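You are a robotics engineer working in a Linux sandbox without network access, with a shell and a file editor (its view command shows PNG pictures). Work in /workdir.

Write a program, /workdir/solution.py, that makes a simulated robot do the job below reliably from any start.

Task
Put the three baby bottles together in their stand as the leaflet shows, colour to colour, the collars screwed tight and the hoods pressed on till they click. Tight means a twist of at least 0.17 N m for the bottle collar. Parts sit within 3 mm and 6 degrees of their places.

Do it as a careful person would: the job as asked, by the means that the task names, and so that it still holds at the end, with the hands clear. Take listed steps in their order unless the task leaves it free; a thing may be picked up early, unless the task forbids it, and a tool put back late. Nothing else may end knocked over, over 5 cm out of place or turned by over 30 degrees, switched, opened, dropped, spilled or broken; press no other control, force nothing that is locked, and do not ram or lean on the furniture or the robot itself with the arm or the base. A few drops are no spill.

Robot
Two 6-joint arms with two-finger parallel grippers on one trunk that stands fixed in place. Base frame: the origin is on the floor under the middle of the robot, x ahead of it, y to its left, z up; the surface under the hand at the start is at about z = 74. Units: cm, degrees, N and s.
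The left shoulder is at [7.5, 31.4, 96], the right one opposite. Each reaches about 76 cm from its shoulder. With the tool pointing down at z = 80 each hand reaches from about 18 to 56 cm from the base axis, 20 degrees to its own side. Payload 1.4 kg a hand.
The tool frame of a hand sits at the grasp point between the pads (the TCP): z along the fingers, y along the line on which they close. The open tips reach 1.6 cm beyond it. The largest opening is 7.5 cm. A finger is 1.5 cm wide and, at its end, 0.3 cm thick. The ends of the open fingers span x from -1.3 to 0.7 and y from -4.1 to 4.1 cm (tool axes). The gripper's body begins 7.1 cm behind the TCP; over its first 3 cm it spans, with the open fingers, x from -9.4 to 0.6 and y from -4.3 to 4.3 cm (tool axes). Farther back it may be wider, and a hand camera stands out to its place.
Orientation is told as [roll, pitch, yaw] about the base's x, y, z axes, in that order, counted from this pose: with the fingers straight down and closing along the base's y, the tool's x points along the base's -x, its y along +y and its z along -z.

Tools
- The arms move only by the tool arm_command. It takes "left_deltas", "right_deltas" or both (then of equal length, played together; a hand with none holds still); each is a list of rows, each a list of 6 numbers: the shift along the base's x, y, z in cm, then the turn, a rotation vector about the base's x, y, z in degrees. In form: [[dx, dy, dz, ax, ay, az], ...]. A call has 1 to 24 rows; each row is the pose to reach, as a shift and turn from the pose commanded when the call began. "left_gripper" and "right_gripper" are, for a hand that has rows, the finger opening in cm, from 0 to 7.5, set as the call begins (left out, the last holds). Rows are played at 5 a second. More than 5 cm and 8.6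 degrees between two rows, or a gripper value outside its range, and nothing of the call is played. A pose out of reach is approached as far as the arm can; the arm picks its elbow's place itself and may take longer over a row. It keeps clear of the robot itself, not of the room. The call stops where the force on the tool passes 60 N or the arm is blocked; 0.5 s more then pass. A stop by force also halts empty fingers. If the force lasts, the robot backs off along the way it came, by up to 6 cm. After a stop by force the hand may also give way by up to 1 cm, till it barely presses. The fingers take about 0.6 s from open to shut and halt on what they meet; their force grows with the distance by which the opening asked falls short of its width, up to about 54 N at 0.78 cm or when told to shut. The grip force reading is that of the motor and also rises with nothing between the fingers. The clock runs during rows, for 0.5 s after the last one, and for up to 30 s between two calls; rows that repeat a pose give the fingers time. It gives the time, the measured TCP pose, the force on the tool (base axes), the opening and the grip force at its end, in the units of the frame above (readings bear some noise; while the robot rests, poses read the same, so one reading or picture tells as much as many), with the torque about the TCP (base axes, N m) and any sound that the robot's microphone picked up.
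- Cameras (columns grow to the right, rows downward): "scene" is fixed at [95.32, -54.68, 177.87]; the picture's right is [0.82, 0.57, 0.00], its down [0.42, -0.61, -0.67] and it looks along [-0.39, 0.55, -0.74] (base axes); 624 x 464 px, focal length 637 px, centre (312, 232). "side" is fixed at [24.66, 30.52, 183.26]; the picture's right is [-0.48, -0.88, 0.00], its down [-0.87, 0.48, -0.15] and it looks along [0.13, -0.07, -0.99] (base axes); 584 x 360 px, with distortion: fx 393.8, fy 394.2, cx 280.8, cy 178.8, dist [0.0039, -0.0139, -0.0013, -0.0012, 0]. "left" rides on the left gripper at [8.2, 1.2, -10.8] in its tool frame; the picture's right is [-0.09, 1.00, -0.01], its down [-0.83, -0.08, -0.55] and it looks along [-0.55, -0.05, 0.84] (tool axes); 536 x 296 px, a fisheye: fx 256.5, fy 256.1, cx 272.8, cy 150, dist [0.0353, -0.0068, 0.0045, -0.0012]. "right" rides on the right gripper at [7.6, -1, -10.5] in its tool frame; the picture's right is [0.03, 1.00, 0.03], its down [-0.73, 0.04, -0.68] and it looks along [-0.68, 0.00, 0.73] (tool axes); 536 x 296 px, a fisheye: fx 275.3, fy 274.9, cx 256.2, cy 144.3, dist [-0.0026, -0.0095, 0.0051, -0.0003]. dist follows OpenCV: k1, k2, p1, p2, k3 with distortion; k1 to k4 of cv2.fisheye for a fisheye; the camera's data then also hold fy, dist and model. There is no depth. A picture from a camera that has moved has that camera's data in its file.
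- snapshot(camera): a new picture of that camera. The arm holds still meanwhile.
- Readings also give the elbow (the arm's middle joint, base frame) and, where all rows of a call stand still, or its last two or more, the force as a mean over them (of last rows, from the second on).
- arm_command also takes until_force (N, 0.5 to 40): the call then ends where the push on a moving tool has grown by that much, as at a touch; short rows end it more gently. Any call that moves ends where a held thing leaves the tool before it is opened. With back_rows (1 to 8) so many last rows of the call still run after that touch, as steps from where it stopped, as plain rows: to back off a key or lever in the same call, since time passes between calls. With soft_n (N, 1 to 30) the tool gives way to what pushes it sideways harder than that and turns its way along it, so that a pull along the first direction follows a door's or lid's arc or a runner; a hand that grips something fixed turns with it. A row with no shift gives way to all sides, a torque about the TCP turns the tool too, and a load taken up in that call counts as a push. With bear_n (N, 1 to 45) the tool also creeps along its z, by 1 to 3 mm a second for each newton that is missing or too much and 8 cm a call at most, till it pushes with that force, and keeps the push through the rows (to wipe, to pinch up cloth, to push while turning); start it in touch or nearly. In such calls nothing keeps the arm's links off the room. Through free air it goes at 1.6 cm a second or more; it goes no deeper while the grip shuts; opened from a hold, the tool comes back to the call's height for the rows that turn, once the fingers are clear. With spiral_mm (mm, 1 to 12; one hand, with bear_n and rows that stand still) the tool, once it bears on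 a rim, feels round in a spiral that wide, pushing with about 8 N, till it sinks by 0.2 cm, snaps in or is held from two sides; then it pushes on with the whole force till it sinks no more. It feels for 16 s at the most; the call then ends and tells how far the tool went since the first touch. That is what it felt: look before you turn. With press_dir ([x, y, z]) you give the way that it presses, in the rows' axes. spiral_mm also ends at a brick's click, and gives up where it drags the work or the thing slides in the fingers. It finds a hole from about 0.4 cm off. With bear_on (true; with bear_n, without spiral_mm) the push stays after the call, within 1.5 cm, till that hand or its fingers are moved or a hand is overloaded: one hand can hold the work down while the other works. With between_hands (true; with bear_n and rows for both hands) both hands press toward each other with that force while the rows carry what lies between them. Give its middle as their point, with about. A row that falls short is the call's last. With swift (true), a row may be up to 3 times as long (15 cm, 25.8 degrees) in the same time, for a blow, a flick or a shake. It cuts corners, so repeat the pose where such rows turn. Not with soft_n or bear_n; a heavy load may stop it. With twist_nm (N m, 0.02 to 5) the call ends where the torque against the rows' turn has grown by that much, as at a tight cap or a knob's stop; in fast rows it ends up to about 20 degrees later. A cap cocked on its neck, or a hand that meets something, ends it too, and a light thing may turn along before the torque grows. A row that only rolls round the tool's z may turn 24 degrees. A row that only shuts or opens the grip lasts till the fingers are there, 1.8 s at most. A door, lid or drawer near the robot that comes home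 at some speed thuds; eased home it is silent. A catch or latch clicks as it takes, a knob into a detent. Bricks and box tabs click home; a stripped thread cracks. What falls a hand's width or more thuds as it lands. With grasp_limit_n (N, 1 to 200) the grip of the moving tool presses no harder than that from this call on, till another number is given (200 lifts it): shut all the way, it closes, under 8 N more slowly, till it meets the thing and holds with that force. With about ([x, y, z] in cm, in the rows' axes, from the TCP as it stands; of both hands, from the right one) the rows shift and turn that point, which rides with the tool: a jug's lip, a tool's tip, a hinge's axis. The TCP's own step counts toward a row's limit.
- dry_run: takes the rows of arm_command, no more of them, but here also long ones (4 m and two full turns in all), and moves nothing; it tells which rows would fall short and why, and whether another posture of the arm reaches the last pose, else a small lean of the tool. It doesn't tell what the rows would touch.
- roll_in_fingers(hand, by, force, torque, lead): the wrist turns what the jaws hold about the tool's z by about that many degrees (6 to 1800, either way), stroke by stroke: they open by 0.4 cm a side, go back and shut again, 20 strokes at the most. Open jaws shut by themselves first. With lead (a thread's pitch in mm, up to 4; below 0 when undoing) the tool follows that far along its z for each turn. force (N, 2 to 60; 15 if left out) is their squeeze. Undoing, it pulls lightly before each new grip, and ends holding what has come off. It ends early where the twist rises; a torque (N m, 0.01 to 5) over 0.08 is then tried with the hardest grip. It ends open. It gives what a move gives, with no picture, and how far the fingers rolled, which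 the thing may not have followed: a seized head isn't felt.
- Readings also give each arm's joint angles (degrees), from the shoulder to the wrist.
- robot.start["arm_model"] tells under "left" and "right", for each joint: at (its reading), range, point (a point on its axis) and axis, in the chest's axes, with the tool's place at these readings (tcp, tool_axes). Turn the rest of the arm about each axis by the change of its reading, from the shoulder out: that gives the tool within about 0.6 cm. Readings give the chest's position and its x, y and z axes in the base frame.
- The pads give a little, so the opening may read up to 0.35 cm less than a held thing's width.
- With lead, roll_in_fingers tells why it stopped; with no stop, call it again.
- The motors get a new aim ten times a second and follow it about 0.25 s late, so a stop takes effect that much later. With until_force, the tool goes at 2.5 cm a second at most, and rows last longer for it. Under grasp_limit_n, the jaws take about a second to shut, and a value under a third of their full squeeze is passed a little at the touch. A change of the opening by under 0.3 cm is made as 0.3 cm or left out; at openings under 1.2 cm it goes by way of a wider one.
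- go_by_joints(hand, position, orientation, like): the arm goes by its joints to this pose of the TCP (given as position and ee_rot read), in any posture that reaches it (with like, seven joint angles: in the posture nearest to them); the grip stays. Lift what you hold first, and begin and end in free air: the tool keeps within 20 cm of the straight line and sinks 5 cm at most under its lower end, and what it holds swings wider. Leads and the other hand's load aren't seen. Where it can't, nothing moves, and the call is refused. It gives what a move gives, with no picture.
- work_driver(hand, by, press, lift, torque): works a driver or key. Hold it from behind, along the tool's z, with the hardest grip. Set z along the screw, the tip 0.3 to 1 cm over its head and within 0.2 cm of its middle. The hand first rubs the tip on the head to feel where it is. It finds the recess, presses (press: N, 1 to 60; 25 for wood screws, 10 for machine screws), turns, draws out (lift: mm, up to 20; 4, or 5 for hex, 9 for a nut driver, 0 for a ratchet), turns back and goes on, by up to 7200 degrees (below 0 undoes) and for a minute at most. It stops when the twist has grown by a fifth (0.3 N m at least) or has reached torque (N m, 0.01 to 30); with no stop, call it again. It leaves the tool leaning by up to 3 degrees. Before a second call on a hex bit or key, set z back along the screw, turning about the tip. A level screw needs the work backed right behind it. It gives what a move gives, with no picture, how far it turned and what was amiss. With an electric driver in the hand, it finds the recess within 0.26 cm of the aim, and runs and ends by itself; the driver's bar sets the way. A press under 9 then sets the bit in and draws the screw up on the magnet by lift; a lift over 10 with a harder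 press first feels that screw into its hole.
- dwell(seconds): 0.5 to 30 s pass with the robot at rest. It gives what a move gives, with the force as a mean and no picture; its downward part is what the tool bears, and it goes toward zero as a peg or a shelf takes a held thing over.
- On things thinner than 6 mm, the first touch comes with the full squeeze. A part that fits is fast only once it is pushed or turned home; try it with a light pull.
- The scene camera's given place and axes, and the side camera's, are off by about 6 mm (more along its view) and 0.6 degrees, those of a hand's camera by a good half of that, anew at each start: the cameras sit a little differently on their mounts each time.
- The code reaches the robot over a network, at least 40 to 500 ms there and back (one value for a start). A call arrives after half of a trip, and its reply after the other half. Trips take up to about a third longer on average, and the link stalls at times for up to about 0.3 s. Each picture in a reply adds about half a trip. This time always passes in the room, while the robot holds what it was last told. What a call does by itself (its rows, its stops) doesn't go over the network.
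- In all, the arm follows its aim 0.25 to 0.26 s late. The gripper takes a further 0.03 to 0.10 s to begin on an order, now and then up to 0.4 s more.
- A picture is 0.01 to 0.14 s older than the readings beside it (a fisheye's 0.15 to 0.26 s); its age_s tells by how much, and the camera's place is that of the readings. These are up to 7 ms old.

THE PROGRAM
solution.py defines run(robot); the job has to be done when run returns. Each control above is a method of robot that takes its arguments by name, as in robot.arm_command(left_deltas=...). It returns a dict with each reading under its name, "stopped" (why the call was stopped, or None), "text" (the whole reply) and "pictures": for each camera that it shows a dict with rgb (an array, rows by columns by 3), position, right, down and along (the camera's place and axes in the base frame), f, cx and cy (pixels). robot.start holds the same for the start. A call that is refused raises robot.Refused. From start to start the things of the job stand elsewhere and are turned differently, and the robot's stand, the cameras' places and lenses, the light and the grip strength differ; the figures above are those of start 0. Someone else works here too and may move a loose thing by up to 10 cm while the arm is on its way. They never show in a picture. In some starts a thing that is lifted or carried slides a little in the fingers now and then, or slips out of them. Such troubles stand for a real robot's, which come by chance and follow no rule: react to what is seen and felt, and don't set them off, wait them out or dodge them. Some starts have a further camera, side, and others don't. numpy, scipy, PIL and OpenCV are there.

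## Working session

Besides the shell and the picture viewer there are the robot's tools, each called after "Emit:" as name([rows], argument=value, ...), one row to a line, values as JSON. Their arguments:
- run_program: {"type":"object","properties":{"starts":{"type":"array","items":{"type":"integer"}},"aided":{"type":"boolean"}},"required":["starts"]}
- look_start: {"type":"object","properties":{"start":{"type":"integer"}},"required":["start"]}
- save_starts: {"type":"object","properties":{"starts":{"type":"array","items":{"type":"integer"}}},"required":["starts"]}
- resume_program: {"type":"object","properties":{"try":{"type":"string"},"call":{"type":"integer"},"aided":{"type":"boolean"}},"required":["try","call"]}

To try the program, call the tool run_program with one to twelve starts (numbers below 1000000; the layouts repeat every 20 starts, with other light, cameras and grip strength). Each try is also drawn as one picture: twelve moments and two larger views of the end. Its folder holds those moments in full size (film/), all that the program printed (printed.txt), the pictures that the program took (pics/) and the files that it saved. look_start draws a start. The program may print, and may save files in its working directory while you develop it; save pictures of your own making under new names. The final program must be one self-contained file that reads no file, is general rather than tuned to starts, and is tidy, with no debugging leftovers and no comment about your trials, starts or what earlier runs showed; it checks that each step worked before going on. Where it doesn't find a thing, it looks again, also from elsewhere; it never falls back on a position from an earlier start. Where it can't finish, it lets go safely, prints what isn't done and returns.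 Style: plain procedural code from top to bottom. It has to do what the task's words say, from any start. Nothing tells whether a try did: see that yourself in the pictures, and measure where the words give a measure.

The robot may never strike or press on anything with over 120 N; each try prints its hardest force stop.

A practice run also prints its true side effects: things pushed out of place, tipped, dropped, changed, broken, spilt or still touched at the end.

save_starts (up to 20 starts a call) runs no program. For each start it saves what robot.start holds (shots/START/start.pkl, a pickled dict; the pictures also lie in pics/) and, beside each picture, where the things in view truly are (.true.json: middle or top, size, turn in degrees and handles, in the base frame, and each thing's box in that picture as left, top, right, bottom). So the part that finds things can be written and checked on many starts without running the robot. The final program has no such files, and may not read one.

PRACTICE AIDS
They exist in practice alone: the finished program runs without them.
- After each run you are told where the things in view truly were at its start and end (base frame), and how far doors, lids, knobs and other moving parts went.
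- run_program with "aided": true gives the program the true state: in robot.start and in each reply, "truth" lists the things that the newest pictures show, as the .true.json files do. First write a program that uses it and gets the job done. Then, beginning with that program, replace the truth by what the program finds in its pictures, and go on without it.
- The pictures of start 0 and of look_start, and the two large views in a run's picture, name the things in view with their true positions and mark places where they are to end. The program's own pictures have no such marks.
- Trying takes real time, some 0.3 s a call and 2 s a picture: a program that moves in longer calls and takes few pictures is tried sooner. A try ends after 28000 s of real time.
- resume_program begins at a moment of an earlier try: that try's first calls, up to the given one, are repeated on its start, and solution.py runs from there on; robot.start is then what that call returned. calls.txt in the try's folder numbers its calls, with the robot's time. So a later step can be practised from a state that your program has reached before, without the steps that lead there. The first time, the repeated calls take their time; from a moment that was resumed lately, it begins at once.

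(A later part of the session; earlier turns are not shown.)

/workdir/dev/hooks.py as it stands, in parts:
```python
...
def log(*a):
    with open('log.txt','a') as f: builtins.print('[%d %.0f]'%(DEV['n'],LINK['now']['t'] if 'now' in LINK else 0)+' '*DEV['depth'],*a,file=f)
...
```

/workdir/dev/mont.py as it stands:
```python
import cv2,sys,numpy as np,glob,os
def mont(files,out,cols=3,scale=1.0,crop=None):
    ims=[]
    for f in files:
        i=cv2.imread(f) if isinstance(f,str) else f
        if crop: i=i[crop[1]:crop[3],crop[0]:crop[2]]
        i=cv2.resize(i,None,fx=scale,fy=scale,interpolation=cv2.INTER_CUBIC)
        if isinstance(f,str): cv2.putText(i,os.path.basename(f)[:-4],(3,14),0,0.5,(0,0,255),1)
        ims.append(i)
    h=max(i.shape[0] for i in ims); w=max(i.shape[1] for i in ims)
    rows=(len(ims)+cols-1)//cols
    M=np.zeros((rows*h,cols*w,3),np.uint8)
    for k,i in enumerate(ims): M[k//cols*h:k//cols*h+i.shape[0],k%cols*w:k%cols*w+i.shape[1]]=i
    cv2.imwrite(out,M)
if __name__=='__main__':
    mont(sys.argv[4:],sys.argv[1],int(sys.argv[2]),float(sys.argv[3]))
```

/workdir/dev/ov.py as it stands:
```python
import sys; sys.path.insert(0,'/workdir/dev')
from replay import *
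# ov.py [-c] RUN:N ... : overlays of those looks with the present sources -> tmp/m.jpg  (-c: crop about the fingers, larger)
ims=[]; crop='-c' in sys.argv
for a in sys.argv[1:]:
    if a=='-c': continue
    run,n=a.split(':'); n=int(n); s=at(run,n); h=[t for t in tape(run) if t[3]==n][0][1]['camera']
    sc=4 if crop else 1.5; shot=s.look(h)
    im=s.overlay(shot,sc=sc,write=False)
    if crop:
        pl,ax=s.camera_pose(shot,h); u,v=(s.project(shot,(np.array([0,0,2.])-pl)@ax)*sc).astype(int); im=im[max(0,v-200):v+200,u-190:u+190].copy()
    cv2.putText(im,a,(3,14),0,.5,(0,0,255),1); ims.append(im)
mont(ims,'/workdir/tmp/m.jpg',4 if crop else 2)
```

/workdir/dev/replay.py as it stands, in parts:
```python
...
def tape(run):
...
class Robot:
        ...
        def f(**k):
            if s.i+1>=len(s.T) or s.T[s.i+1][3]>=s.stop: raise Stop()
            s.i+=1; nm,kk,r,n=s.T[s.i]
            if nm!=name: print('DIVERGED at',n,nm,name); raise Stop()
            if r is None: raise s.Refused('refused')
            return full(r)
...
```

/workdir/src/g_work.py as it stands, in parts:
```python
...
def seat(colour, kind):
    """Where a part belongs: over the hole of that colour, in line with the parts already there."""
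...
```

```bash
cd /workdir && cat dev/replay.py; cat dev/events.py dev/shadow.py dev/sh2.py; ls runs | awk -F_ '{print $1}' | uniq -c | tail -6; ls tmp/ev
```

```text
"""state_at(run,n): replay the run's own solution.py up to (not including) call n; load(blob) gives a namespace of the present sources with that state."""
import sys,os,pickle,glob,cv2,numpy as np,base64,zlib
sys.path.insert(0,'/workdir/dev')
from mont import mont
W='/workdir/'
def rundir(run): return glob.glob(W+'runs/'+run)[0] if 'start' in run else glob.glob(W+'runs/%03d_start%s'%(int(run.split('/')[0]),run.split('/')[1] if '/' in run else '*'))[0]
_T={}
def tape(run):
    d=rundir(run)
    if d not in _T:
        T=pickle.load(open(d+'/tape.pkl','rb')); F=sorted(glob.glob(d+'/pics/*.png'),key=lambda f:int(os.path.basename(f).split('_')[0]))
        for name,k,r,n in T:
            for c,p in ((r or {}).get('pictures') or {}).items():
                f=next((f for f in F if f.endswith('_%s.png'%c)),None)
                if f: F.remove(f); p['file']=f
        _T[d]=T
    return _T[d]
def full(r):
    r=dict(r); r['pictures']={c:dict(p,rgb=np.ascontiguousarray(cv2.imread(p['file'])[...,::-1])) for c,p in r['pictures'].items()}; return r
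class Stop(BaseException): pass
class Robot:
    class Refused(Exception): pass
    def __init__(s,T,stop,i=0): s.T=T; s.i=i; s.stop=stop; s.start={**[t[2] for t in T[:i+1] if t[2] and 't' in t[2]][-1],**full(T[i][2])}
    def __getattr__(s,name):
        def f(**k):
            if s.i+1>=len(s.T) or s.T[s.i+1][3]>=s.stop: raise Stop()
            s.i+=1; nm,kk,r,n=s.T[s.i]
            if nm!=name: print('DIVERGED at',n,nm,name); raise Stop()
            if r is None: raise s.Refused('refused')
            return full(r)
        return f
def space(src):
    ns={'__name__':'sol'}; os.makedirs(W+'tmp/rp',exist_ok=True); os.chdir(W+'tmp/rp')
    open('log.txt','w').close()
    open(W+'tmp/rp/sol.py','w').write(src); exec(compile(src,W+'tmp/rp/sol.py','exec'),ns); ns['save']=lambda:None; return ns
def state_at(run,n):
    d=rundir(run); T=tape(run); ns=space(open(d+'/solution.py').read()); i=0
    cks=[c for c in sorted(int(os.path.basename(f)[:-4]) for f in glob.glob(d+'/ck/*.pkl')) if c<n]
    if cks: ns['STATE']=base64.b64encode(zlib.compress(open(d+'/ck/%d.pkl'%cks[-1],'rb').read())); i=max(j for j,t in enumerate(T) if t[3]==cks[-1] and t[2])
    ck=ns['checkpoint']; ns['checkpoint']=lambda:None; ns['overlay']=lambda *a,**k:None
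    try: ns['run'](Robot(T,n,i))
    except Stop: pass
    ck(); return open('ck/%d.pkl'%ns['DEV']['n'],'rb').read()
def source(): return ''.join(open(f).read() for f in sorted(glob.glob(W+'src/[a-y]_*.py'))+[W+'dev/hooks.py'])
def at(run,n,stop=10**9):
    """present sources, with the state just before call n; the robot replays from there"""
    blob=state_at(run,n); T=tape(run); ns=space(source()); i=max(j for j,t in enumerate(T) if t[3]==n-1 and t[2]); ns['restore'](blob,Robot(T,stop,i)); ns['DEV']['overlay']=False; ns['DEV']['replay']=True
    return type('NS',(),{'__getattr__':lambda s,k:ns[k],'ns':ns})()
if __name__=='__main__':
    # replay.py RUN N -> tmp/state.py for resume_program(call=N)
    open(W+'tmp/state.py','w').write('STATE=%r\n'%base64.b64encode(zlib.compress(state_at(sys.argv[1],int(sys.argv[2])+1))))
"""events.py RUN/S...: record what the estimator was told in a run -> tmp/ev/RUN_S.pkl (for dev/shadow.py)"""
import sys; sys.path.insert(0,'/workdir/dev')
from replay import *
for run in sys.argv[1:]:
    d=rundir(run); T=tape(run); ns=space(open(d+'/solution.py').read()); E=[]; ns['checkpoint']=lambda:None; ns['overlay']=lambda *a,**k:None; mute=[0]
    TH=ns['THINGS']; ix=lambda t:[k for k,x in enumerate(TH) if x is t][0]
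    sl=lambda s:{k:s[k] for k in ('file','position','right','down','along','f','fy','cx','cy','dist','hand','q','torques','play','opening')}
    def wrap(nm,ev,quiet=False,post=None):
        if nm not in ns: return
        fn=ns[nm]
        def f(*a,**k):
            top=not mute[0]
            if top and ev: E.append((ns['DEV']['n'],*ev(sys._getframe(1).f_code.co_name,*a,**k)))
            mute[0]+=quiet
            try: r=fn(*a,**k)
            finally: mute[0]-=quiet
            if top and post: E.append((ns['DEV']['n'],*post(r,*a,**k)))
            return r
        ns[nm]=f
    def stack():
        f=sys._getframe(2); o=[]
        while f: o.append(f.f_code.co_name); f=f.f_back
        return [x for x in o if x!='f']
    wrap('take_reading',lambda c,r:('read',{k:v for k,v in r.items() if k not in('pictures','truth','text')}))
    wrap('observe_fingers',lambda c,s:('fingers',sl(s)))
    wrap('look',None,post=lambda s,*a,**k:('look',sl(s),[t['shown'] for t in TH],{c:[ix(t) for t in v] for c,v in ns['STACKS'].items()},stack(),ns['DEV']['truth'],[t['holder'] for t in TH],ns['the_stand']().get('holes'),ns['BOXES'].get('rack')))
    wrap('put_thing',lambda c,t,at,ax,dev,holder=None:('put',c,ix(t),np.array(at,float),ax,dev,holder))
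    wrap('loosen',lambda c,ts,p,dev:('loosen',c,[ix(t) for t in ts],np.array(p),dev))
    wrap('restack',lambda c,col:('restack',col,[(ix(t),t.get('turned')) for t in ns['STACKS'][col]]),True)
    wrap('find_in_hand',None,True)
    wrap('review',lambda c,S:('review',[sl(s) for s in S]),True)
    wrap('find_lost',None,True,post=lambda r,S:('found',[sl(s) for s in S],[(t['shown'],t['at'],t['axes']) for t in TH]))
    R=Robot(T,10**9)
    try: ns['run'](R)
    except Stop: pass
    pickle.dump((T[0][2],[(t['kind'],t['colour']) for t in TH],E),open(W+'tmp/ev/%s.pkl'%run.replace('/','_'),'wb')); print(run,len(E),E[-1][0],T[-1][3])
"""shadow.py [-v] [-p patch.py] [28_26 ...]: run the present estimator over recorded events; errors of held part against its target"""
import sys; sys.path.insert(0,'/workdir/dev')
from replay import *
import multiprocessing as mp
cv2.setNumThreads(1)
def play(name,patch='',stop=10**9,hook=None):
    start,kinds,E=pickle.load(open(W+'tmp/ev/%s.pkl'%name,'rb')); ns={'__name__':'sol'}; exec(compile(source()+patch,'sol','exec'),ns); notes=[]
    ns['log']=lambda *a:notes.append((ns['DEV']['n'],*a)) if a[0] in('SLID','refit') else None
    g=type('NS',(),{'__getattr__':lambda s,k:ns[k],'ns':ns})(); g.begin(type('R',(),{'start':start})()); TH=g.THINGS
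    TH[:]=[[t for t in TH if (t['kind'],t['colour'])==kc][kinds[:i].count(kc)] for i,kc in enumerate(kinds)]
    z0=g.DEV['z0']=[t['foot_top_z'][0] for t in start['truth'] if t['name']=='bottle stand'][0]; cache={}; out=[]
    def dev(s):
        if s['file'] not in cache:
            if len(cache)>40: cache.pop(next(iter(cache)))
            cache[s['file']]=g.develop(dict(s,rgb=np.ascontiguousarray(cv2.imread(s['file'])[...,::-1])))
        return cache[s['file']]
    for n,ev,*a in E:
        g.DEV['n']=n
        if n>stop: break
        if ev=='read': g.take_reading(a[0])
        elif ev=='fingers': g.observe_fingers(dev(a[0]))
        elif ev=='review': g.review([dev(s) for s in a[0]])
        elif ev=='found':
            S=[dev(s) for s in a[0]]
            for t,(sh,at,ax) in zip(TH,a[1]):
                if sh and not t['holder'] and np.linalg.norm(t['at']-at)>2.5: t['shown']=False
            if not any(t['shown'] for t in TH):
                g.find_lost(S); te=[t for t in TH if t['kind']=='teat']
                for k,(sh,at,ax) in enumerate(a[1]):
                    if TH[k]['kind']=='teat': j=min(range(len(te)),key=lambda j:np.linalg.norm(te[j]['at']-at)); TH[k]=te.pop(j)
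            else: g.find_lost(S)
        elif ev=='restack':
            g.STACKS[a[0]]=[TH[k] for k,_ in a[1]]
            for k,tu in a[1]:
                if tu is not None: TH[k]['turned']=tu
            g.restack(a[0])
        elif ev=='loosen': g.loosen([TH[k] for k in a[1]],a[2] if TH[a[1][0]]['holder'] else TH[a[1][0]]['at'],a[3])
        elif ev=='put':
            c,k,at,ax,dv,h=a; t=TH[k]
            if c in('take_hold','note_grip'): g.note_grip(h,t)
            elif c=='put_down': g.put_thing(t,g.world_pose(t)[0]*[1,1,0],ax,dv)
            elif c=='lift_by_collar': co=[x for x in g.held_by('left') if x['kind']=='collar'][0]; g.put_thing(t,co['at']+co['axes'][:,2]*(g.SEAT[t['kind']]-g.SEAT['collar']),co['axes'],dv,'left')
            else: g.put_thing(t,at,ax,dv,h)
        elif ev=='look':
            s,shown,stacks,stk,truth,holders,holes,rack=a; s=dev(s); h=s['hand']; g.DEV['truth']=truth
            for t,x,y in zip(TH,shown,holders): t['shown']=x; t['holder']=y
            for c in stacks: g.STACKS[c]=[TH[k] for k in stacks[c]]
            H=g.held_by(h); ns['take_shot']=lambda h:s
            if H and 'still_held' in stk:
                t=H[0] if len(H)==1 or 'lift_by_collar' in stk and 'check_hold' in stk else [x for x in H if x['kind']=='bottle'][0]
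                if not g.still_held(h,t): notes.append((n,'GONE',g.short(t)))
                v=g.tv(t)
                if v:
                    o=dict(run=name,n=n,kind=t['kind'] if len(H)==1 else 'stack',stage=[x for x in stk if x in('take_hold','pick','lower','put_down','tighten','lift_by_collar','free_hands','work')][0],match=t['match'],ez=v[1][2],tilt=np.degrees(np.arccos(min(1,g.world_pose(t)[1][2,2]))),tt=v[0]['tilt'],w=s['opening'],pitch=np.degrees(g.grip_pitch(t)),sq=t.get('squash',1),blur=t.get('blur',0))
                    if o['stage']=='lower':
                        c=min(g.COLOURS,key=lambda c:np.linalg.norm((g.world_pose(t)[0]-g.seat(c,'bottle'))[:2])); o['h']=g.over_seat(t)
                        B=[x for x in g.STACKS[c] if not x['holder'] and t['kind'] not in('bottle',x['kind'])]; B=B[1:] if t['kind']=='collar' else B[-1:] or [g.the_stand()]
                        es=[g.tv(x)[1] for x in B if g.tv(x)]
                        if es: o['e']=(v[1]-np.mean(es,0))@g.about(2,g.hand_yaw(h))
                    out.append(o)
            else:
                g.look(h)
                if 'take_hold' in stk or 'check_seated' in stk:
                    p=g.hand_pose(h)[0]; t=min((x for x in TH if x['kind']!='stand' and x['shown']),key=lambda x:np.linalg.norm((x['at']+[0,0,g.GRIP[x['kind']][0]+1.6]-p)*[1,1,.3])); v=g.tv(t)
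                    if v: out.append(dict(run=name,n=n,kind=t['kind'],stage='free',match=t['match'],ez=v[1][2],blur=t.get('blur',0)))
            if hook: hook(g,n,s,stk)
    return (out,notes) if stop==10**9 else (g,s)
if __name__=='__main__':
    A=sys.argv[1:]; patch=''
    if '-p' in A: k=A.index('-p'); patch='\n'+(open(A[k+1]).read() if A[k+1].endswith('.py') else A[k+1]); del A[k:k+2]
    names=[a for a in A if a[0]!='-'] or [os.path.basename(f)[:-4] for f in sorted(glob.glob(W+'tmp/ev/*.pkl'))]
    R=mp.Pool(2).starmap(play,[(n,patch) for n in names],1); O=[o for r in R for o in r[0]]; pickle.dump(O,open(W+'tmp/shadow.pkl','wb')); np.set_printoptions(precision=2,suppress=True)
    for k in ('bottle','vent','teat','collar','hood','stack'):
        L=[o for o in O if o['kind']==k and 'e' in o and o['h']<(4 if k in('bottle','stack') else 3)]; e=np.array([o['e'] for o in L]); m=[o['match'] for o in O if o['kind']==k and o['stage']!='free']; f=[o['match'] for o in O if o['kind']==k and o['stage']=='free'] or [0]
        print('%-6s n%3d mean'%(k,len(L)),e.mean(0),'rms',np.sqrt((e**2).mean(0)),'tilt %.1f'%np.sqrt(np.mean([(o['tilt']-o['tt'])**2 for o in L])),'match',np.percentile(m,[2,10,50]),'free',np.percentile(f,[2,10,50]),*['%s:%d(%.2f)'%(o['run'],o['n'],np.hypot(*o['e'][:2])) for o in sorted(L,key=lambda o:-np.hypot(*o['e'][:2]))[:3]])
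    for n,r in zip(names,R):
        for x in r[1]:
            if x[1]!='refit' or '-v' in A: print(n,*[str(y)[:46] for y in x])
import pickle,numpy as np
O=pickle.load(open('/workdir/tmp/shadow.pkl','rb')); np.set_printoptions(precision=2,suppress=True,linewidth=200)
R=sorted({o['run'] for o in O})
import sys
for key in sys.argv[1:]:
  print(key,R)
  for k in ('bottle','vent','teat','collar','hood'):
    print('  %-6s'%k,*['%s %s'%(st[:4],np.array([np.mean([o.get(key,0) for o in O if o['kind']==k and o['stage']==st and o['run']==r] or [np.nan]) for r in R])) for st in ('free','take_hold','lower')])
      1 025
      3 026
     10 027
     10 028
      4 029
     10 030
28_12.pkl
28_13.pkl
28_15.pkl
28_16.pkl
28_18.pkl
28_26.pkl
28_28.pkl
```

```bash
cd /workdir && cat > dev/bias.py <<'E'
import sys,re; sys.path.insert(0,'/workdir/dev')
from replay import *
np.set_printoptions(precision=1,suppress=True,linewidth=200)
# bias.py kind RUN...: per insertion, true minus estimated offset (mm; ahead, aside) at the last look before the descent, with the grip's pitch
N={'col':('bottle collar','latex teat'),'tea':('latex teat','vent tube'),'hoo':('bottle hood','bottle collar')}[sys.argv[1]]; A=[]
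for d in [d for r in sys.argv[2:] for d in sorted(glob.glob(W+'runs/%03d_*'%int(r)))]:
    L=open(d+'/log.txt').read().split('\n'); T={t[3]:t for t in tape(os.path.basename(d)) if t[2]}; print(d[-2:],end=': '); inl=None
    for l in L:
        if re.match(r'\[(\d+) \d+\] +lower .%s'%sys.argv[1],l): inl=1
        m=re.match(r'\[(\d+) \d+\] +look .*\| .%s at \[(.*?)\] tilt .* inhand \[.*\] (\S+)'%sys.argv[1],l)
        if m: last=m
        m=re.match(r'\[(\d+) \d+\] +-> .%s .* seat \[(.*?)\]'%sys.argv[1],l)
        if m and inl:
            inl=0; n=int(last[1]); seat=np.array(m[2].split(),float); at=np.array(last[2].split(),float); r=T[n][2]
            g=lambda nm:min([np.array(t['centre']) for t in r['truth'] if t['name']==nm] or [np.zeros(3)],key=lambda c:np.linalg.norm(c[:2]-seat[:2]))
            e=((g(N[0])-g(N[1]))-(at-seat))[:2]; al=np.array(r['pictures']['left']['along'][:2]); al/=np.linalg.norm(al); e=10*np.array([e@al,np.cross(al,e)])
            if np.abs(e).max()<20: print('p%.0f(%.1f,%.1f)'%(float(last[3]),*e),end=' '); A.append([float(last[3]),*e])
    print()
A=np.array(A)
for lo,hi in((-20,16),(16,26),(26,60)):
    s=(A[:,0]>=lo)&(A[:,0]<hi); print(lo,hi,s.sum(),A[s,1:].mean(0),A[s,1:].std(0))
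E
export OMP_NUM_THREADS=1; python3 dev/bias.py col 29 30 2>/dev/null; python3 dev/bias.py tea 30 2>/dev/null | tail -3;  python3 dev/bias.py hoo 30 2>/dev/null| tail -3
```

```text
12: 
13: 
15: 
26: 
40: p10(-0.6,0.1) p14(0.2,0.6) p22(0.7,0.3) 
41: p15(0.3,0.6) p26(-0.3,1.1) p10(0.2,-0.5) 
42: p22(1.1,-0.9) p14(-1.0,0.4) p11(0.2,0.0) 
43: p10(-0.9,0.0) p33(3.5,0.3) p33(2.8,-0.6) p33(3.3,0.0) p33(3.8,-0.5) p34(0.7,0.2) p34(4.1,-0.1) 
44: p34(1.1,-0.3) p35(1.5,0.9) p36(0.7,-0.4) p36(1.8,-0.2) p18(0.8,-0.4) p10(-0.2,-1.0) 
45: p34(1.6,0.2) p30(3.6,-0.6) p18(-0.1,-0.3) 
46: p22(-0.3,-0.8) p23(0.6,0.1) p10(-1.1,-0.5) p11(-0.6,-0.0) 
47: p34(1.7,-0.6) p34(1.2,0.0) p34(1.7,1.0) p35(1.1,-0.4) p19(-0.2,0.5) p15(0.2,-1.0) 
48: p10(-0.4,0.1) p10(-0.3,-0.4) p27(0.8,-0.2) 
49: p11(0.3,0.8) p19(0.3,0.6) p10(-0.9,0.8) 
-20 16 15 [-0.3  0. ] [0.5 0.6]
16 26 8 [ 0.4 -0.1] [0.5 0.5]
26 60 18 [ 1.9 -0. ] [1.2 0.5]
-20 16 21 [-0.  -0.1] [0.8 0.5]
16 26 7 [-0.3 -0.5] [0.6 0.4]
26 60 2 [-0.8 -0.1] [1.  0.1]
-20 16 13 [-0.2 -0.3] [0.6 0.5]
16 26 5 [-1.2  0.1] [1.8 0.3]
26 60 9 [-0.4 -0.1] [0.5 0.4]
```

```bash
cd /workdir && export OMP_NUM_THREADS=1; python3 dev/ov.py -c 30/43:495 30/43:499 30/47:326 30/47:336; grep -n "w 4\.[0-9]* g" runs/030_start43/log.txt | grep col | sed 's/.*inhand/inhand/' | cut -c1-200 | sed 's/left tcp.* w / w /' | head -12
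```

```text
inhand [0.01 0.   2.12] 10.5  w 4.49 g 51.9
inhand [ 0.02 -0.01  2.08] 10.0 seat [43.38 28.66 11.62]  w 4.49 g 52.1 || gbot[ 0.85 -0.23 -0.04] gven[ 0.89 -0.22  0.  ] ttea[ 0.87
inhand [ 0.09 -0.    2.17] 10.3  w 4.51 g 52.3
inhand [ 0.07 -0.01  1.96] 11.0  w 4.49 g 52.0
inhand [-0.01 -0.01  1.95] 11.5  w 4.47 g 52.1
inhand [ 0.1  -0.01  1.86] 12.2  w 4.45 g 52.0
inhand [ 0.03 -0.01  2.01] 12.7  w 4.37 g 52.5
inhand [ 0.03 -0.01  2.01] 12.7 seat [43.41 28.72 11.62]  w 4.35 g 51.5 || gbot[ 0.95 -0.18 -0.01] gven[ 0.99 -0.18  0.  ] ttea[ 0
inhand [ 0.04 -0.02  1.98] 12.6 seat [43.43 28.58 11.62]  w 4.35 g 52.3 || gbot[ 0.63 -0.25  0.02] gven[ 0.73 -0.22  0.05] ttea[ 0.71 
inhand [ 2.32 -0.09 12.63] 12.2 seat [43.43 28.59  0.78]  w 4.35 g 52.0 || gbot[ 0.79 -0.19 -0.04] gven[ 0.8  -0.28  0.01] ttea[ 0
inhand [ 0.57 -0.    1.8 ] 32.9  w 4.37 g 52.3
inhand [0.58 0.01 1.76] 32.9 seat [42.02 20.11 11.62]  w 4.37 g 52.1 || ybot[ 0.35 -0.12 -0.17] yven[ 0.18 -0.17 -0.04] ttea[-0.27 
```

View /workdir/tmp/m.jpg

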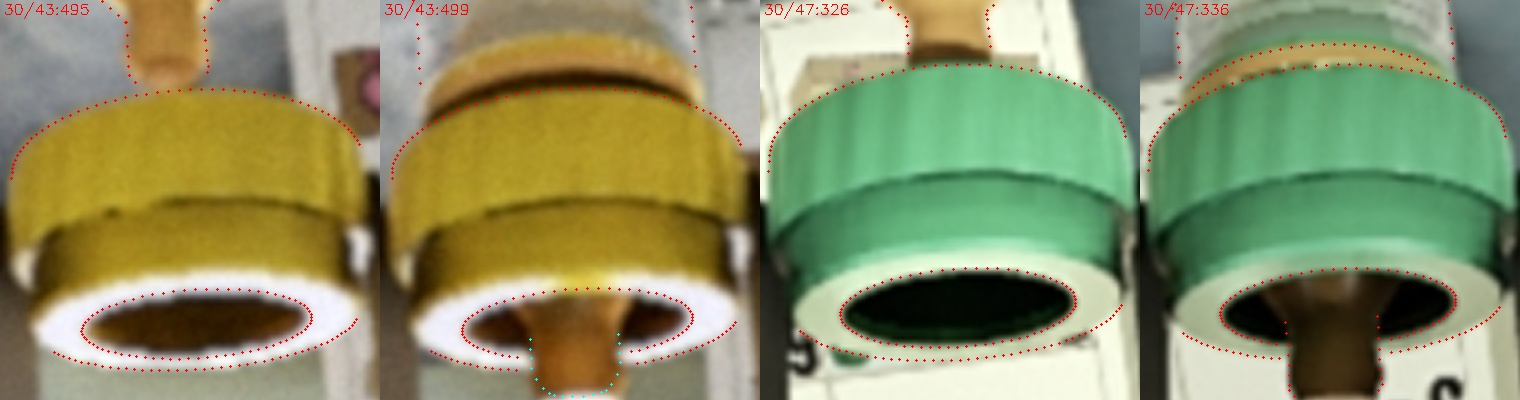

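```bash
cd /workdir && ls -d runs/01[1-5]*; for r in 012 013 014; do echo == $r; tail -n 28 runs/${r}_*/log.txt | cut -c1-190; done
```

```text
runs/011_start0
runs/012_start0
runs/013_start0
runs/014_start0
runs/015_start0
== 012
[229 212] turn F8 yaw -0.8 collar [42.1 37.8 12.8] y-33 t0 bottle [42.  37.8  6.9] y-126 t0  F [-1.0, -0.3, 7.4] M [0.1, -0.1, 0.08] w 4.46 g 52.9 lag [-0.25  1.82  1.12 -1.44  0.15 -0.81]
[230 214] turn F8 yaw -24.7 collar [42.1 37.8 12.8] y-57 t0 bottle [42.1 37.8  6.9] y-126 t0  F [4.4, -0.2, 8.8] M [0.04, -0.05, 0.05] w 4.46 g 53.0 lag [-0.09  1.72  1.53 -1.61 -0.29 -0.85]
[231 215] turn F8 yaw -48.9 collar [42.2 37.9 12.8] y-81 t1 bottle [42.1 37.8  6.9] y-126 t1  F [4.4, -0.1, 10.3] M [0.02, -0.01, 0.07] w 4.46 g 53.2 lag [-0.1   1.45  2.12 -1.7  -0.65 -0.62
[232 217] turn F8 yaw -72.6 collar [42.2 37.9 12.8] y-105 t1 bottle [42.1 37.8  6.9] y-127 t1  F [2.0, 0.0, 9.0] M [0.01, -0.15, 0.06] w 4.46 g 53.2 lag [-0.05  1.55  2.01 -1.03 -0.87 -1.08]
[235 219] see left open gsta:0.95 gbot:0.96 gcol:0.74
[235 219] est [42.07 37.78 11.59] [-0.01  0.03  1.  ] collar [42.  37.8 12.8] y-105 t0
[237 224] see left back gsta:0.96 gbot:0.85 ybot:0.86 yven:0.83 pven:0.63 gcol:0.70
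[246 234] turn F8 yaw 26.1 collar [42.  37.8 12.7] y-129 t0 bottle [42.  37.8  6.9] y-128 t0  F [-6.8, -2.7, 5.2] M [0.1, 0.01, 0.07] w 4.46 g 53.9 lag [-0.3   2.16  0.57 -1.45  0.86 -0.55]
[247 236] turn F8 yaw 2.1 collar [41.9 37.9 12.7] y-153 t1 bottle [42.  37.8  6.9] y-129 t1  F [-2.0, -0.3, 6.1] M [0.05, -0.04, 0.09] w 4.46 g 53.7 lag [-0.14  2.01  1.16 -2.08  0.43 -0.83]
[248 237] turn F8 yaw -21.9 collar [42.  37.9 12.7] y-177 t1 bottle [42.  37.8  6.9] y-129 t1  F [4.7, 0.1, 9.5] M [0.06, -0.02, 0.03] w 4.46 g 53.9 lag [-0.15  1.53  1.79 -2.18 -0.16 -0.7 ]
[249 239] turn F8 yaw -45.8 collar [42.1 37.9 12.7] y159 t1 bottle [42.  37.9  6.9] y-130 t1  F [-1.5, -1.9, 7.8] M [0.12, -0.15, 0.08] w 4.46 g 54.0 lag [-0.08  1.56  1.88 -1.84 -0.82 -0.87
[252 241] see left open gsta:0.97 gbot:0.97 gcol:0.71 pcol:0.94 phoo:1.00
[252 241] est [42.04 37.77 11.58] [-0.01  0.03  1.  ] collar [42.  37.8 12.7] y159 t0
[254 246] see left back gsta:0.93 gbot:0.94 ybot:0.85 yven:0.89 pven:0.60 gcol:0.69
[260 253] turn F8 yaw 26.3 collar [42.  37.8 12.7] y135 t0 bottle [42.  37.7  6.9] y-132 t0  F [-2.9, 0.1, 7.0] M [0.07, 0.05, 0.07] w 4.39 g 54.2 lag [-0.2   2.13  0.63 -1.58  0.93 -0.63]
[261 255] turn F8 yaw 2.3 collar [41.8 37.8 12.7] y111 t0 bottle [41.8 37.8  6.9] y-154 t0  F [-3.6, -1.4, 6.7] M [0.11, -0.06, 0.05] w 4.39 g 54.0 lag [-0.07  2.04  1.03 -2.11  0.21 -0.8 ]
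[262 256] turn F8 yaw -21.5 collar [41.8 37.8 12.7] y87 t1 bottle [41.8 37.8  6.9] y-178 t1  F [3.9, -0.8, 9.0] M [0.13, -0.05, 0.05] w 4.39 g 54.1 lag [-0.16  1.77  1.51 -2.03 -0.13 -0.99]
[263 258] turn F8 yaw -45.0 collar [41.9 37.9 12.7] y64 t1 bottle [41.9 37.8  6.9] y159 t1  F [1.5, -1.1, 8.1] M [0.11, -0.09, 0.1] w 4.39 g 53.9 lag [ 0.03  1.37  2.12 -1.94 -0.98 -1.39]
[266 260] see left open gsta:0.96 gbot:0.95 gcol:0.69 pcol:0.91 phoo:1.00
[266 260] est [41.9  37.76 11.54] [-0.02  0.03  1.  ] collar [41.8 37.7 12.7] y64 t0
[268 264] see left back gsta:0.98 gbot:0.91 ybot:0.86 yven:0.95 pven:0.63 gcol:0.72
[273 271] turn F15 yaw 26.7 collar [41.8 37.7 12.7] y40 t0 bottle [41.8 37.6  6.9] y141 t0  F [-5.3, -1.0, 12.2] M [0.13, 0.01, 0.08] w 4.37 g 54.0 lag [-0.17  3.86  1.43 -3.19  1.64 -1.13]
[274 272] turn F15 yaw 3.4 collar [41.8 37.7 12.7] y17 t1 bottle [41.8 37.6  6.9] y118 t1  F [2.5, 0.2, 15.9] M [0.12, -0.01, 0.09] w 4.37 g 54.6 lag [-0.21  3.68  2.21 -3.84  0.52 -1.42]
[275 274] turn F15 yaw -20.5 collar [41.9 37.8 12.7] y-7 t1 bottle [41.8 37.7  6.9] y94 t1  F [1.2, -0.8, 14.5] M [0.12, 0.03, 0.08] w 4.37 g 53.6 lag [-0.18  3.43  2.65 -3.69 -0.89 -0.96]
[276 276] turn F15 yaw -44.0 collar [41.9 37.9 12.7] y-30 t1 bottle [41.9 37.8  6.9] y72 t1  F [3.0, 0.2, 15.7] M [0.14, -0.08, 0.09] w 4.37 g 54.3 lag [-0.1   3.49  2.63 -2.77 -2.02 -1.33]
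[279 278] see left open gsta:0.96 gbot:0.98 gcol:0.75 pcol:0.86 phoo:1.00
[279 278] est [41.9  37.76 11.54] [-0.01  0.03  1.  ] collar [41.8 37.7 12.7] y-30 t0
[281 282] see left back gsta:1.00 gbot:0.90 ybot:0.86 yven:0.95 pven:0.63 gcol:0.69
== 013
[315 332] press [0, 0, -45] yaw 44.8 rel 235.0 collar [42.  37.8 12.6] y-172 t0 9] y-47 t0  [43.  29.2  1.7] y-83 t0  F [3.2, 0.3, 39.9] M [0.1, -0.05, 0.02] w 4.46 g 53.2 lag [ 0.07 10.16  
[316 334]    turn yaw 22.6 rel 235.0 collar [41.8 37.8 12.6] y166 t0 9] y-69 t0  [43.  29.2  1.7] y-83 t0  F [-1.0, -1.8, 39.6] M [0.16, -0.18, 0.12] w 4.46 g 54.0 lag [-0.09 10.24  5.82 -6.
[317 336]    turn yaw -1.0 rel 236.0 collar [41.9 37.8 12.6] y143 t0 9] y-93 t0  [43.  29.2  1.7] y-83 t0  F [-0.3, -1.6, 38.9] M [0.22, -0.36, 0.14] w 4.46 g 54.0 lag [-0.16 10.03  6.13 -6.
[318 338]    turn yaw -25.0 rel 236.0 collar [41.9 37.8 12.6] y119 t0 ] y-117 t0  [43.  29.2  1.7] y-83 t0  F [1.8, -1.0, 39.6] M [0.26, -0.44, 0.09] w 4.46 g 53.8 lag [-0.12  9.85  6.57 -5.
[320 342]    open yaw -25.3 rel 236.0 collar [41.9 37.6 12.7] y118 t0 ] y-118 t0  [43.  29.2  1.7] y-83 t0  F [-1.4, -0.6, -0.8] M [0.04, -0.04, -0.01] w 5.96 g 0.1 lag [ 0.01  0.07 -0.01  0
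[321 342] see left open gsta:0.95 gbot:0.82 ptea:0.94 gcol:0.72 ghoo:1.00 ycol:0.94 yhoo:1.00 pcol:0.90 phoo:0.98
[323 345] see left back gsta:1.00 gbot:0.92 ybot:0.89 yven:0.88 pven:0.63 gcol:0.68
[327 351] press [0, -3, -15] yaw 45.0 rel 235.0 collar [42.  37.5 12.6] y118 t0 ] y-117 t0  [43.  29.2  1.7] y-83 t0  F [0.7, 2.8, 12.9] M [0.13, -0.1, 0.05] w 4.37 g 53.5 lag [-0.6   3.49  
[328 353]    turn yaw 22.3 rel 236.0 collar [42.  37.5 12.6] y96 t0 ] y-140 t0  [43.  29.2  1.7] y-83 t0  F [-2.7, 1.3, 12.6] M [0.17, -0.06, 0.07] w 4.37 g 53.5 lag [-0.66  3.67  1.76 -0.53
[329 355]    turn yaw -1.7 rel 236.0 collar [42.1 37.5 12.6] y72 t0 ] y-164 t0  [43.  29.2  1.7] y-83 t0  F [-1.0, 1.0, 12.0] M [0.22, -0.05, 0.07] w 4.37 g 54.5 lag [-0.78  3.53  1.95 -0.61
[330 357]    turn yaw -25.7 rel 236.0 collar [42.1 37.5 12.6] y48 t0 9] y172 t0  [43.  29.2  1.7] y-83 t0  F [1.7, 3.1, 14.1] M [0.15, -0.07, 0.08] w 4.37 g 53.6 lag [-0.69  3.18  2.47 -0.75
[332 359]    open yaw -25.7 rel 236.0 collar [42.1 37.5 12.7] y48 t0 9] y172 t0  [43.  29.2  1.7] y-83 t0  F [1.4, 0.2, 0.1] M [0.01, 0.01, 0.01] w 5.98 g 0.0 lag [-0.06  0.09 -0.03  0.08 -0
[333 359] see left open gsta:0.99 gbot:0.81 ptea:0.95 gcol:0.70 ghoo:1.00 ycol:0.88 yhoo:1.00 pcol:0.96 phoo:1.00
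[335 363] see left back gsta:1.00 gbot:0.88 ybot:0.89 yven:0.88 pven:0.69 gcol:0.68
[344 373] press [0, -6, -15] yaw 45.3 rel 236.0 collar [42.1 37.5 12.6] y48 t0 9] y172 t0  [43.  29.2  1.7] y-83 t0  F [-2.2, 2.9, 14.1] M [0.4, -0.06, -0.01] w 4.46 g 53.8 lag [-1.18  3.68 
[345 374]    turn yaw 22.3 rel 236.0 collar [42.1 37.5 12.6] y25 t0 9] y149 t0  [43.  29.2  1.7] y-83 t0  F [-3.6, 2.1, 11.7] M [0.3, -0.08, 0.06] w 4.46 g 53.9 lag [-1.18  3.81  2.05  0.15 
[346 376]    turn yaw -1.1 rel 235.0 collar [42.1 37.5 12.6] y1 t0 9] y126 t0  [43.  29.2  1.7] y-83 t0  F [1.0, 2.8, 13.7] M [0.32, 0.0, 0.06] w 4.46 g 53.9 lag [-1.31  3.61  2.31 -0.23 -5.
[347 378]    turn yaw -25.5 rel 235.0 collar [42.1 37.5 12.6] y-23 t0 9] y102 t0  [43.  29.2  1.7] y-83 t0  F [1.6, 4.2, 13.4] M [0.34, -0.06, 0.07] w 4.46 g 53.8 lag [-1.27  3.36  2.68 -0.4
[349 381]    open yaw -25.6 rel 236.0 collar [42.1 37.6 12.7] y-23 t0 9] y101 t0  [43.  29.2  1.7] y-83 t0  F [0.6, 0.6, 0.1] M [0.0, -0.01, -0.01] w 5.98 g 0.0 lag [-0.04 -0.07  0.11 -0.13 
[350 381] see left open gsta:0.98 gbot:0.81 ptea:0.95 gcol:0.72 ghoo:0.94 ycol:0.92 yhoo:1.00 pcol:0.98 phoo:1.00
[352 384] see left back gsta:0.98 gbot:0.93 ybot:0.88 yven:0.88 pven:0.69 gcol:0.72
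[357 392] press [0, -9, -15] yaw 44.9 rel 235.0 collar [42.1 37.5 12.7] y-24 t0 9] y101 t0  [43.  29.2  1.7] y-83 t0  F [-1.6, 5.8, 13.1] M [0.43, 0.02, 0.06] w 4.43 g 53.7 lag [-1.85  3.56 
[358 394]    turn yaw 22.7 rel 235.0 collar [42.  37.4 12.7] y-46 t1 .9] y79 t1  [43.  29.2  1.7] y-83 t0  F [-2.4, 5.2, 12.0] M [0.51, 0.06, 0.13] w 4.43 g 54.0 lag [-1.82  4.12  2.    1.31
[359 395]    turn yaw -1.5 rel 235.0 collar [42.1 37.5 12.7] y-70 t0 .9] y55 t0  [43.  29.2  1.7] y-83 t0  F [-0.5, 5.8, 12.7] M [0.49, -0.07, 0.15] w 4.43 g 54.1 lag [-1.86  3.66  2.58  0.6
[360 397]    turn yaw -25.5 rel 235.0 collar [42.1 37.5 12.7] y-94 t0 .9] y31 t0  [43.  29.2  1.7] y-83 t0  F [1.1, 6.2, 14.4] M [0.49, -0.15, 0.13] w 4.43 g 53.6 lag [-1.87  3.46  2.83  0.4
[362 400]    open yaw -25.5 rel 236.0 collar [42.1 37.6 12.7] y-94 t0 .9] y30 t0  [43.  29.2  1.7] y-83 t0  F [0.5, -0.3, 0.6] M [0.01, 0.0, -0.04] w 6.03 g 0.0 lag [ 0.03 -0.03  0.06 -0.06 
[363 400] see left open gsta:0.98 gbot:0.83 ptea:0.95 gcol:0.72 ghoo:1.00 ycol:0.83 yhoo:1.00 pcol:0.93 phoo:1.00
[363 400] DONE
== 014
[393 441]    turn yaw -4.0 rel 235.0 [41.9 37.6 12.7] y167 t0 9] y-68 t0  [43.  29.2  1.7] y-83 t0  F [-1.0, -0.5, 4.8] M [0.16, -0.08, 0.05] w 4.43 g 54.3 lag [-0.54  1.42  0.61 -0.12 -1.73
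[394 443]    turn yaw -14.2 rel 235.0 [42.1 37.6 12.7] y157 t0 9] y-78 t0  [43.  29.2  1.7] y-83 t0  F [1.0, 1.7, 4.7] M [0.11, -0.14, 0.03] w 4.43 g 53.9 lag [-0.4   1.08  1.1  -0.2  -2.12 
[395 444]    turn yaw -24.0 rel 235.0 [42.1 37.6 12.7] y147 t0 9] y-88 t0  [43.  29.2  1.7] y-83 t0  F [2.2, 1.5, 5.5] M [0.13, -0.14, 0.06] w 4.43 g 54.3 lag [-0.41  0.97  1.27 -0.21 -2.28 
[397 447]    open yaw -23.9 rel 235.0 [42.1 37.7 12.7] y147 t0 9] y-88 t0  [43.  29.2  1.7] y-83 t0  F [1.2, 1.4, 0.8] M [0.02, 0.03, 0.03] w 6.03 g 0.1 lag [ 0.01  0.03 -0.02  0.04 -0.08 -0
[398 447] see left open gsta:0.98 gbot:0.81 gtea:0.94 ptea:0.95 gcol:0.75 ghoo:0.95 ycol:0.88 yhoo:1.00 pcol:0.96 phoo:1.00
[400 450] see left back gsta:0.96 gbot:0.85 ybot:0.93 yven:0.88 pven:0.72 gcol:0.72
[409 459] press [0, -5, -5] [0.4, 0, 0] yaw 34.4 rel 236.0 [42.1 37.5 12.7] y147 t0 9] y-89 t0  [43.  29.2  1.7] y-83 t0  F [-1.6, 4.1, 5.4] M [0.12, -0.12, -0.08] w 4.45 g 53.7 lag [-0.9   
[410 460] press [0, -5, -5] [0.4, 0, 0] yaw 34.2 rel 236.0 [42.1 37.4 12.7] y147 t1 9] y-89 t1  [43.  29.2  1.7] y-83 t0  F [-5.0, 2.3, 5.6] M [0.13, -0.15, 0.01] w 4.45 g 54.0 lag [-1.06  1
[411 462]    turn yaw 25.3 rel 236.0 [42.1 37.3 12.7] y138 t1 9] y-98 t1  [43.  29.2  1.7] y-83 t0  F [-0.6, 2.5, 4.7] M [0.18, -0.08, 0.1] w 4.45 g 53.7 lag [-0.79  1.43  0.8   0.47 -2.8  -
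[412 463]    turn yaw 15.2 rel 235.0 [42.1 37.3 12.7] y127 t1 ] y-108 t1  [43.  29.2  1.7] y-83 t0  F [-1.9, 2.6, 3.9] M [0.16, 0.0, 0.05] w 4.45 g 53.9 lag [-0.85  1.62  0.51  0.56 -2.91 -0
[413 465]    turn yaw 5.1 rel 235.0 [42.1 37.3 12.7] y117 t1 ] y-118 t1  [43.  29.2  1.7] y-83 t0  F [-2.9, 2.6, 3.9] M [0.11, -0.05, 0.07] w 4.45 g 53.8 lag [-0.84  1.54  0.58  0.47 -3.07 -
[414 467]    turn yaw -4.8 rel 235.0 [42.1 37.3 12.7] y107 t1 ] y-128 t1  [43.  29.2  1.7] y-83 t0  F [1.1, 2.6, 3.7] M [0.22, -0.05, 0.06] w 4.45 g 53.9 lag [-0.89  1.31  0.93  0.14 -3.05 -
[415 469]    turn yaw -14.8 rel 235.0 [42.1 37.3 12.7] y97 t1 ] y-138 t1  [43.  29.2  1.7] y-83 t0  F [1.4, 2.6, 4.5] M [0.23, -0.08, 0.05] w 4.45 g 53.9 lag [-0.82  1.09  1.18 -0.04 -3.33 -
[416 471]    turn yaw -24.9 rel 235.0 [42.1 37.3 12.7] y87 t2 ] y-148 t2  [43.  29.2  1.7] y-83 t0  F [0.5, 2.9, 4.1] M [0.18, -0.06, 0.08] w 4.45 g 53.6 lag [-0.68  1.17  1.04  0.07 -3.63 -
[418 473]    open yaw -24.9 rel 236.0 [42.1 37.6 12.7] y88 t0 ] y-148 t0  [43.  29.2  1.7] y-83 t0  F [1.7, 0.3, -0.6] M [0.02, 0.01, 0.0] w 6.05 g 0.0 lag [-0.03 -0.04  0.02  0.02  0.    0.
[419 473] see left open gsta:1.00 gbot:0.82 ptea:0.95 gcol:0.69 ghoo:1.00 ycol:0.90 yhoo:1.00 pcol:0.96 phoo:1.00
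[421 476] see left back gsta:0.98 gbot:0.87 ybot:0.95 yven:0.88 pven:0.73 gcol:0.72
[425 482] press [0, -8, -8] [0.6, 0, 0] yaw 35.2 rel 236.0 [42.1 37.5 12.6] y88 t0 ] y-148 t0  [43.  29.2  1.7] y-83 t0  F [0.4, 5.2, 8.5] M [0.23, -0.07, 0.0] w 4.45 g 54.2 lag [-1.27  1.86
[426 483] press [0, -8, -8] [0.6, 0, 0] yaw 34.9 rel 235.0 [42.1 37.4 12.7] y87 t1 ] y-148 t1  [43.  29.2  1.7] y-83 t0  F [2.4, 5.5, 10.4] M [0.16, -0.07, -0.03] w 4.45 g 53.7 lag [-1.55  2
[427 485]    turn yaw 25.6 rel 235.0 [42.1 37.2 12.7] y78 t2 ] y-157 t2  [43.  29.2  1.7] y-83 t0  F [1.0, 3.8, 8.6] M [0.33, -0.05, 0.07] w 4.45 g 53.9 lag [-1.25  2.21  1.33  0.68 -4.64  0
[428 486]    turn yaw 16.0 rel 236.0 [42.1 37.2 12.7] y69 t2 ] y-167 t2  [43.  29.2  1.7] y-83 t0  F [-1.4, 3.9, 8.2] M [0.29, -0.02, 0.08] w 4.45 g 54.1 lag [-1.19  2.31  1.16  0.64 -5.18 -
[429 488]    turn yaw 5.9 rel 235.0 [42.1 37.2 12.7] y58 t2 ] y-177 t2  [43.  29.2  1.7] y-83 t0  F [-3.5, 3.1, 6.7] M [0.32, -0.07, 0.07] w 4.45 g 53.5 lag [-1.33  2.16  1.35  0.35 -5.25  0
[430 490]    turn yaw -4.2 rel 235.0 [42.1 37.1 12.7] y48 t2  ] y173 t2  [43.  29.2  1.7] y-83 t0  F [2.3, 4.3, 9.0] M [0.3, -0.06, 0.12] w 4.45 g 54.1 lag [-1.12  2.    1.54  0.24 -5.65  0.
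[431 492]    turn yaw -14.2 rel 235.0 [42.1 37.2 12.7] y38 t2  ] y163 t2  [43.  29.2  1.7] y-83 t0  F [-0.1, 4.8, 7.5] M [0.32, -0.04, 0.09] w 4.45 g 53.6 lag [-1.23  1.83  1.77 -0.01 -5.86 
[432 494]    turn yaw -24.1 rel 235.0 [42.1 37.2 12.7] y28 t2 9] y153 t2  [43.  29.2  1.7] y-83 t0  F [2.8, 3.3, 8.5] M [0.28, -0.06, 0.06] w 4.45 g 53.6 lag [-1.39  1.84  1.7   0.15 -5.94  
[434 497]    open yaw -24.1 rel 235.0 [41.9 37.6 12.7] y31 t0 9] y156 t0  [43.  29.2  1.7] y-83 t0  F [0.8, -0.2, 0.1] M [0.02, 0.0, -0.01] w 6.05 g 0.2 lag [-0.07  0.06  0.04 -0.08 -0.22  0
[435 497] see left open gsta:1.00 gbot:0.84 ptea:0.95 gcol:0.72 ghoo:0.95 ycol:0.88 yhoo:1.00 pcol:0.96 phoo:1.00
[435 497] DONE
```

```bash
cd /workdir && cat dev/fake.py; ls runs/030_start40; cat runs/030_start40/printed.txt | head -20
```

```text
# kinematic stand-in: checks planning offline on a saved start (no pictures)
import sys,os,pickle,json,numpy as np
os.makedirs('/workdir/tmp/fake',exist_ok=True)
def go(s):
    os.chdir('/workdir'); ns={'__name__':'sol'}; exec(compile(open('solution.py').read(),'/workdir/solution.py','exec'),ns); Rot=ns['Rotation']
    S=pickle.load(open(f'shots/{s}/start.pkl','rb')); T=[]
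    import glob
    L=[json.load(open(f))['things'] for f in glob.glob(f'shots/{s}/pics/*.true.json')]; T=[t for t in max(L,key=lambda l:sum(t['name'] in ns['KIND'] for t in l))]
    for l in L: T+=[t for t in l if not any(t.get('centre')==u.get('centre') for u in T)]
    S['truth']=T; os.chdir('tmp/fake')
    if os.path.exists('log.txt'): os.remove('log.txt')
    now={k:v for k,v in S.items() if k not in('pictures','truth')}; now['text']='t:'; now['stopped']=None
    class R:
        start=S; Refused=type('Refused',(Exception,),{})
        def arm_command(s,**k):
            now.pop('heard',None)
            for h in ('left','right'):
                if h+'_deltas' in k:
                    rows=np.array(k[h+'_deltas']); assert len(rows)<=24; A=np.vstack([np.zeros(6),rows]); Rs=Rot.from_rotvec(A[:,3:],degrees=True)
                    assert np.linalg.norm(np.diff(A[:,:3],axis=0),axis=1).max()<5 and np.degrees((Rs[1:]*Rs[:-1].inv()).magnitude()).max()<8.6
                    now[h+'_position']=list(np.array(now[h+'_position'])+rows[-1,:3]); now[h+'_ee_rot']=list((Rs[-1]*Rot.from_euler('xyz',now[h+'_ee_rot'],degrees=True)).as_euler('xyz',degrees=True)); now['t']+=len(rows)*.2+.7
                    if h+'_gripper' in k:
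                        g=k[h+'_gripper']
                        if g==0:
                            p=ns['hand_pose'](h)[0]; th=min([t for t in ns['THINGS'] if t['kind']!='stand'],key=lambda t:np.linalg.norm(ns['world_pose'](t)[0]+[0,0,ns['GRIP'][t['kind']][0]+1.6]-p)); g=ns['GRIP'][th['kind']][1]
                        now[h+'_gripper_width']=g
            now['left_moment']=[0,0,.6]
            if abs(now['left_gripper_width']-2)<.01 and ns['hand_pose']('left')[0][2]<18.5: now['heard']='snap'
            return dict(now)
        def dwell(s,**k): return dict(now)
    def _look(h,shot=None):
        for t in ns['THINGS']:
            t['seen']=True; t['match']=1
            if t['kind']=='stand': ns['BOXES']['stand']=(t['at'],t['axes'],ns['STAND_SIZE']*[-1,-1,0],ns['STAND_SIZE'])
    def find_all():
        if ns['the_stand']()['shown']: return
        ns['survey']()
        for t in T:
            k=ns['KIND'].get(t['name'])
            if k:
                th=[x for x in ns['THINGS'] if x['kind']==k and not x['shown']][0]
                ns['put_thing'](th,np.r_[t['centre'][:2],10.05 if k=='vent' else 0],ns['about'](2,np.radians(t['yaw'])) if k=='stand' else np.eye(3),[.1]*6); th['holes']=dict(zip(ns['COLOURS'],(-8.5,0,8.5)))
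        ns['find_lost']([]); _look('left')
    ns['find_all']=find_all; ns['settle']=lambda h,p,R,*a:ns['go'](h,p,R)
    ns['look']=_look; ns['take_shot']=lambda h:None; ns['observe_fingers']=lambda s:None; ns['DEAD_BAND']=ns['DEAD_BAND']*0; ns['checkpoint']=ns['save']=lambda:None
    bd=ns['bearing_down']; ns['bearing_down']=lambda h,q,f: bd(h,q,f) if now['left_gripper_width']==2 else q
    ns['run'](R()); os.rename('log.txt',f'log{s}.txt'); L=open(f'log{s}.txt').read().split('\n')
    print(s,' '.join('%s%s:%.0f'%(l.split()[3][0].upper(),l.split()[4],np.degrees(float(l.split()[6]))) for l in L if ' pick ' in l)); print('   ',[l[:90] for l in L if 'TROUBLE' in l][:3],L[-2] if 'DONE' in L[-2] or 'unfin' in L[-2] else '\n'.join(L[-9:]))
for s in sys.argv[1:]: go(int(s))
calls.txt
ck
film
film.png
log.txt
pics
printed.txt
solution.py
tape.pkl
```

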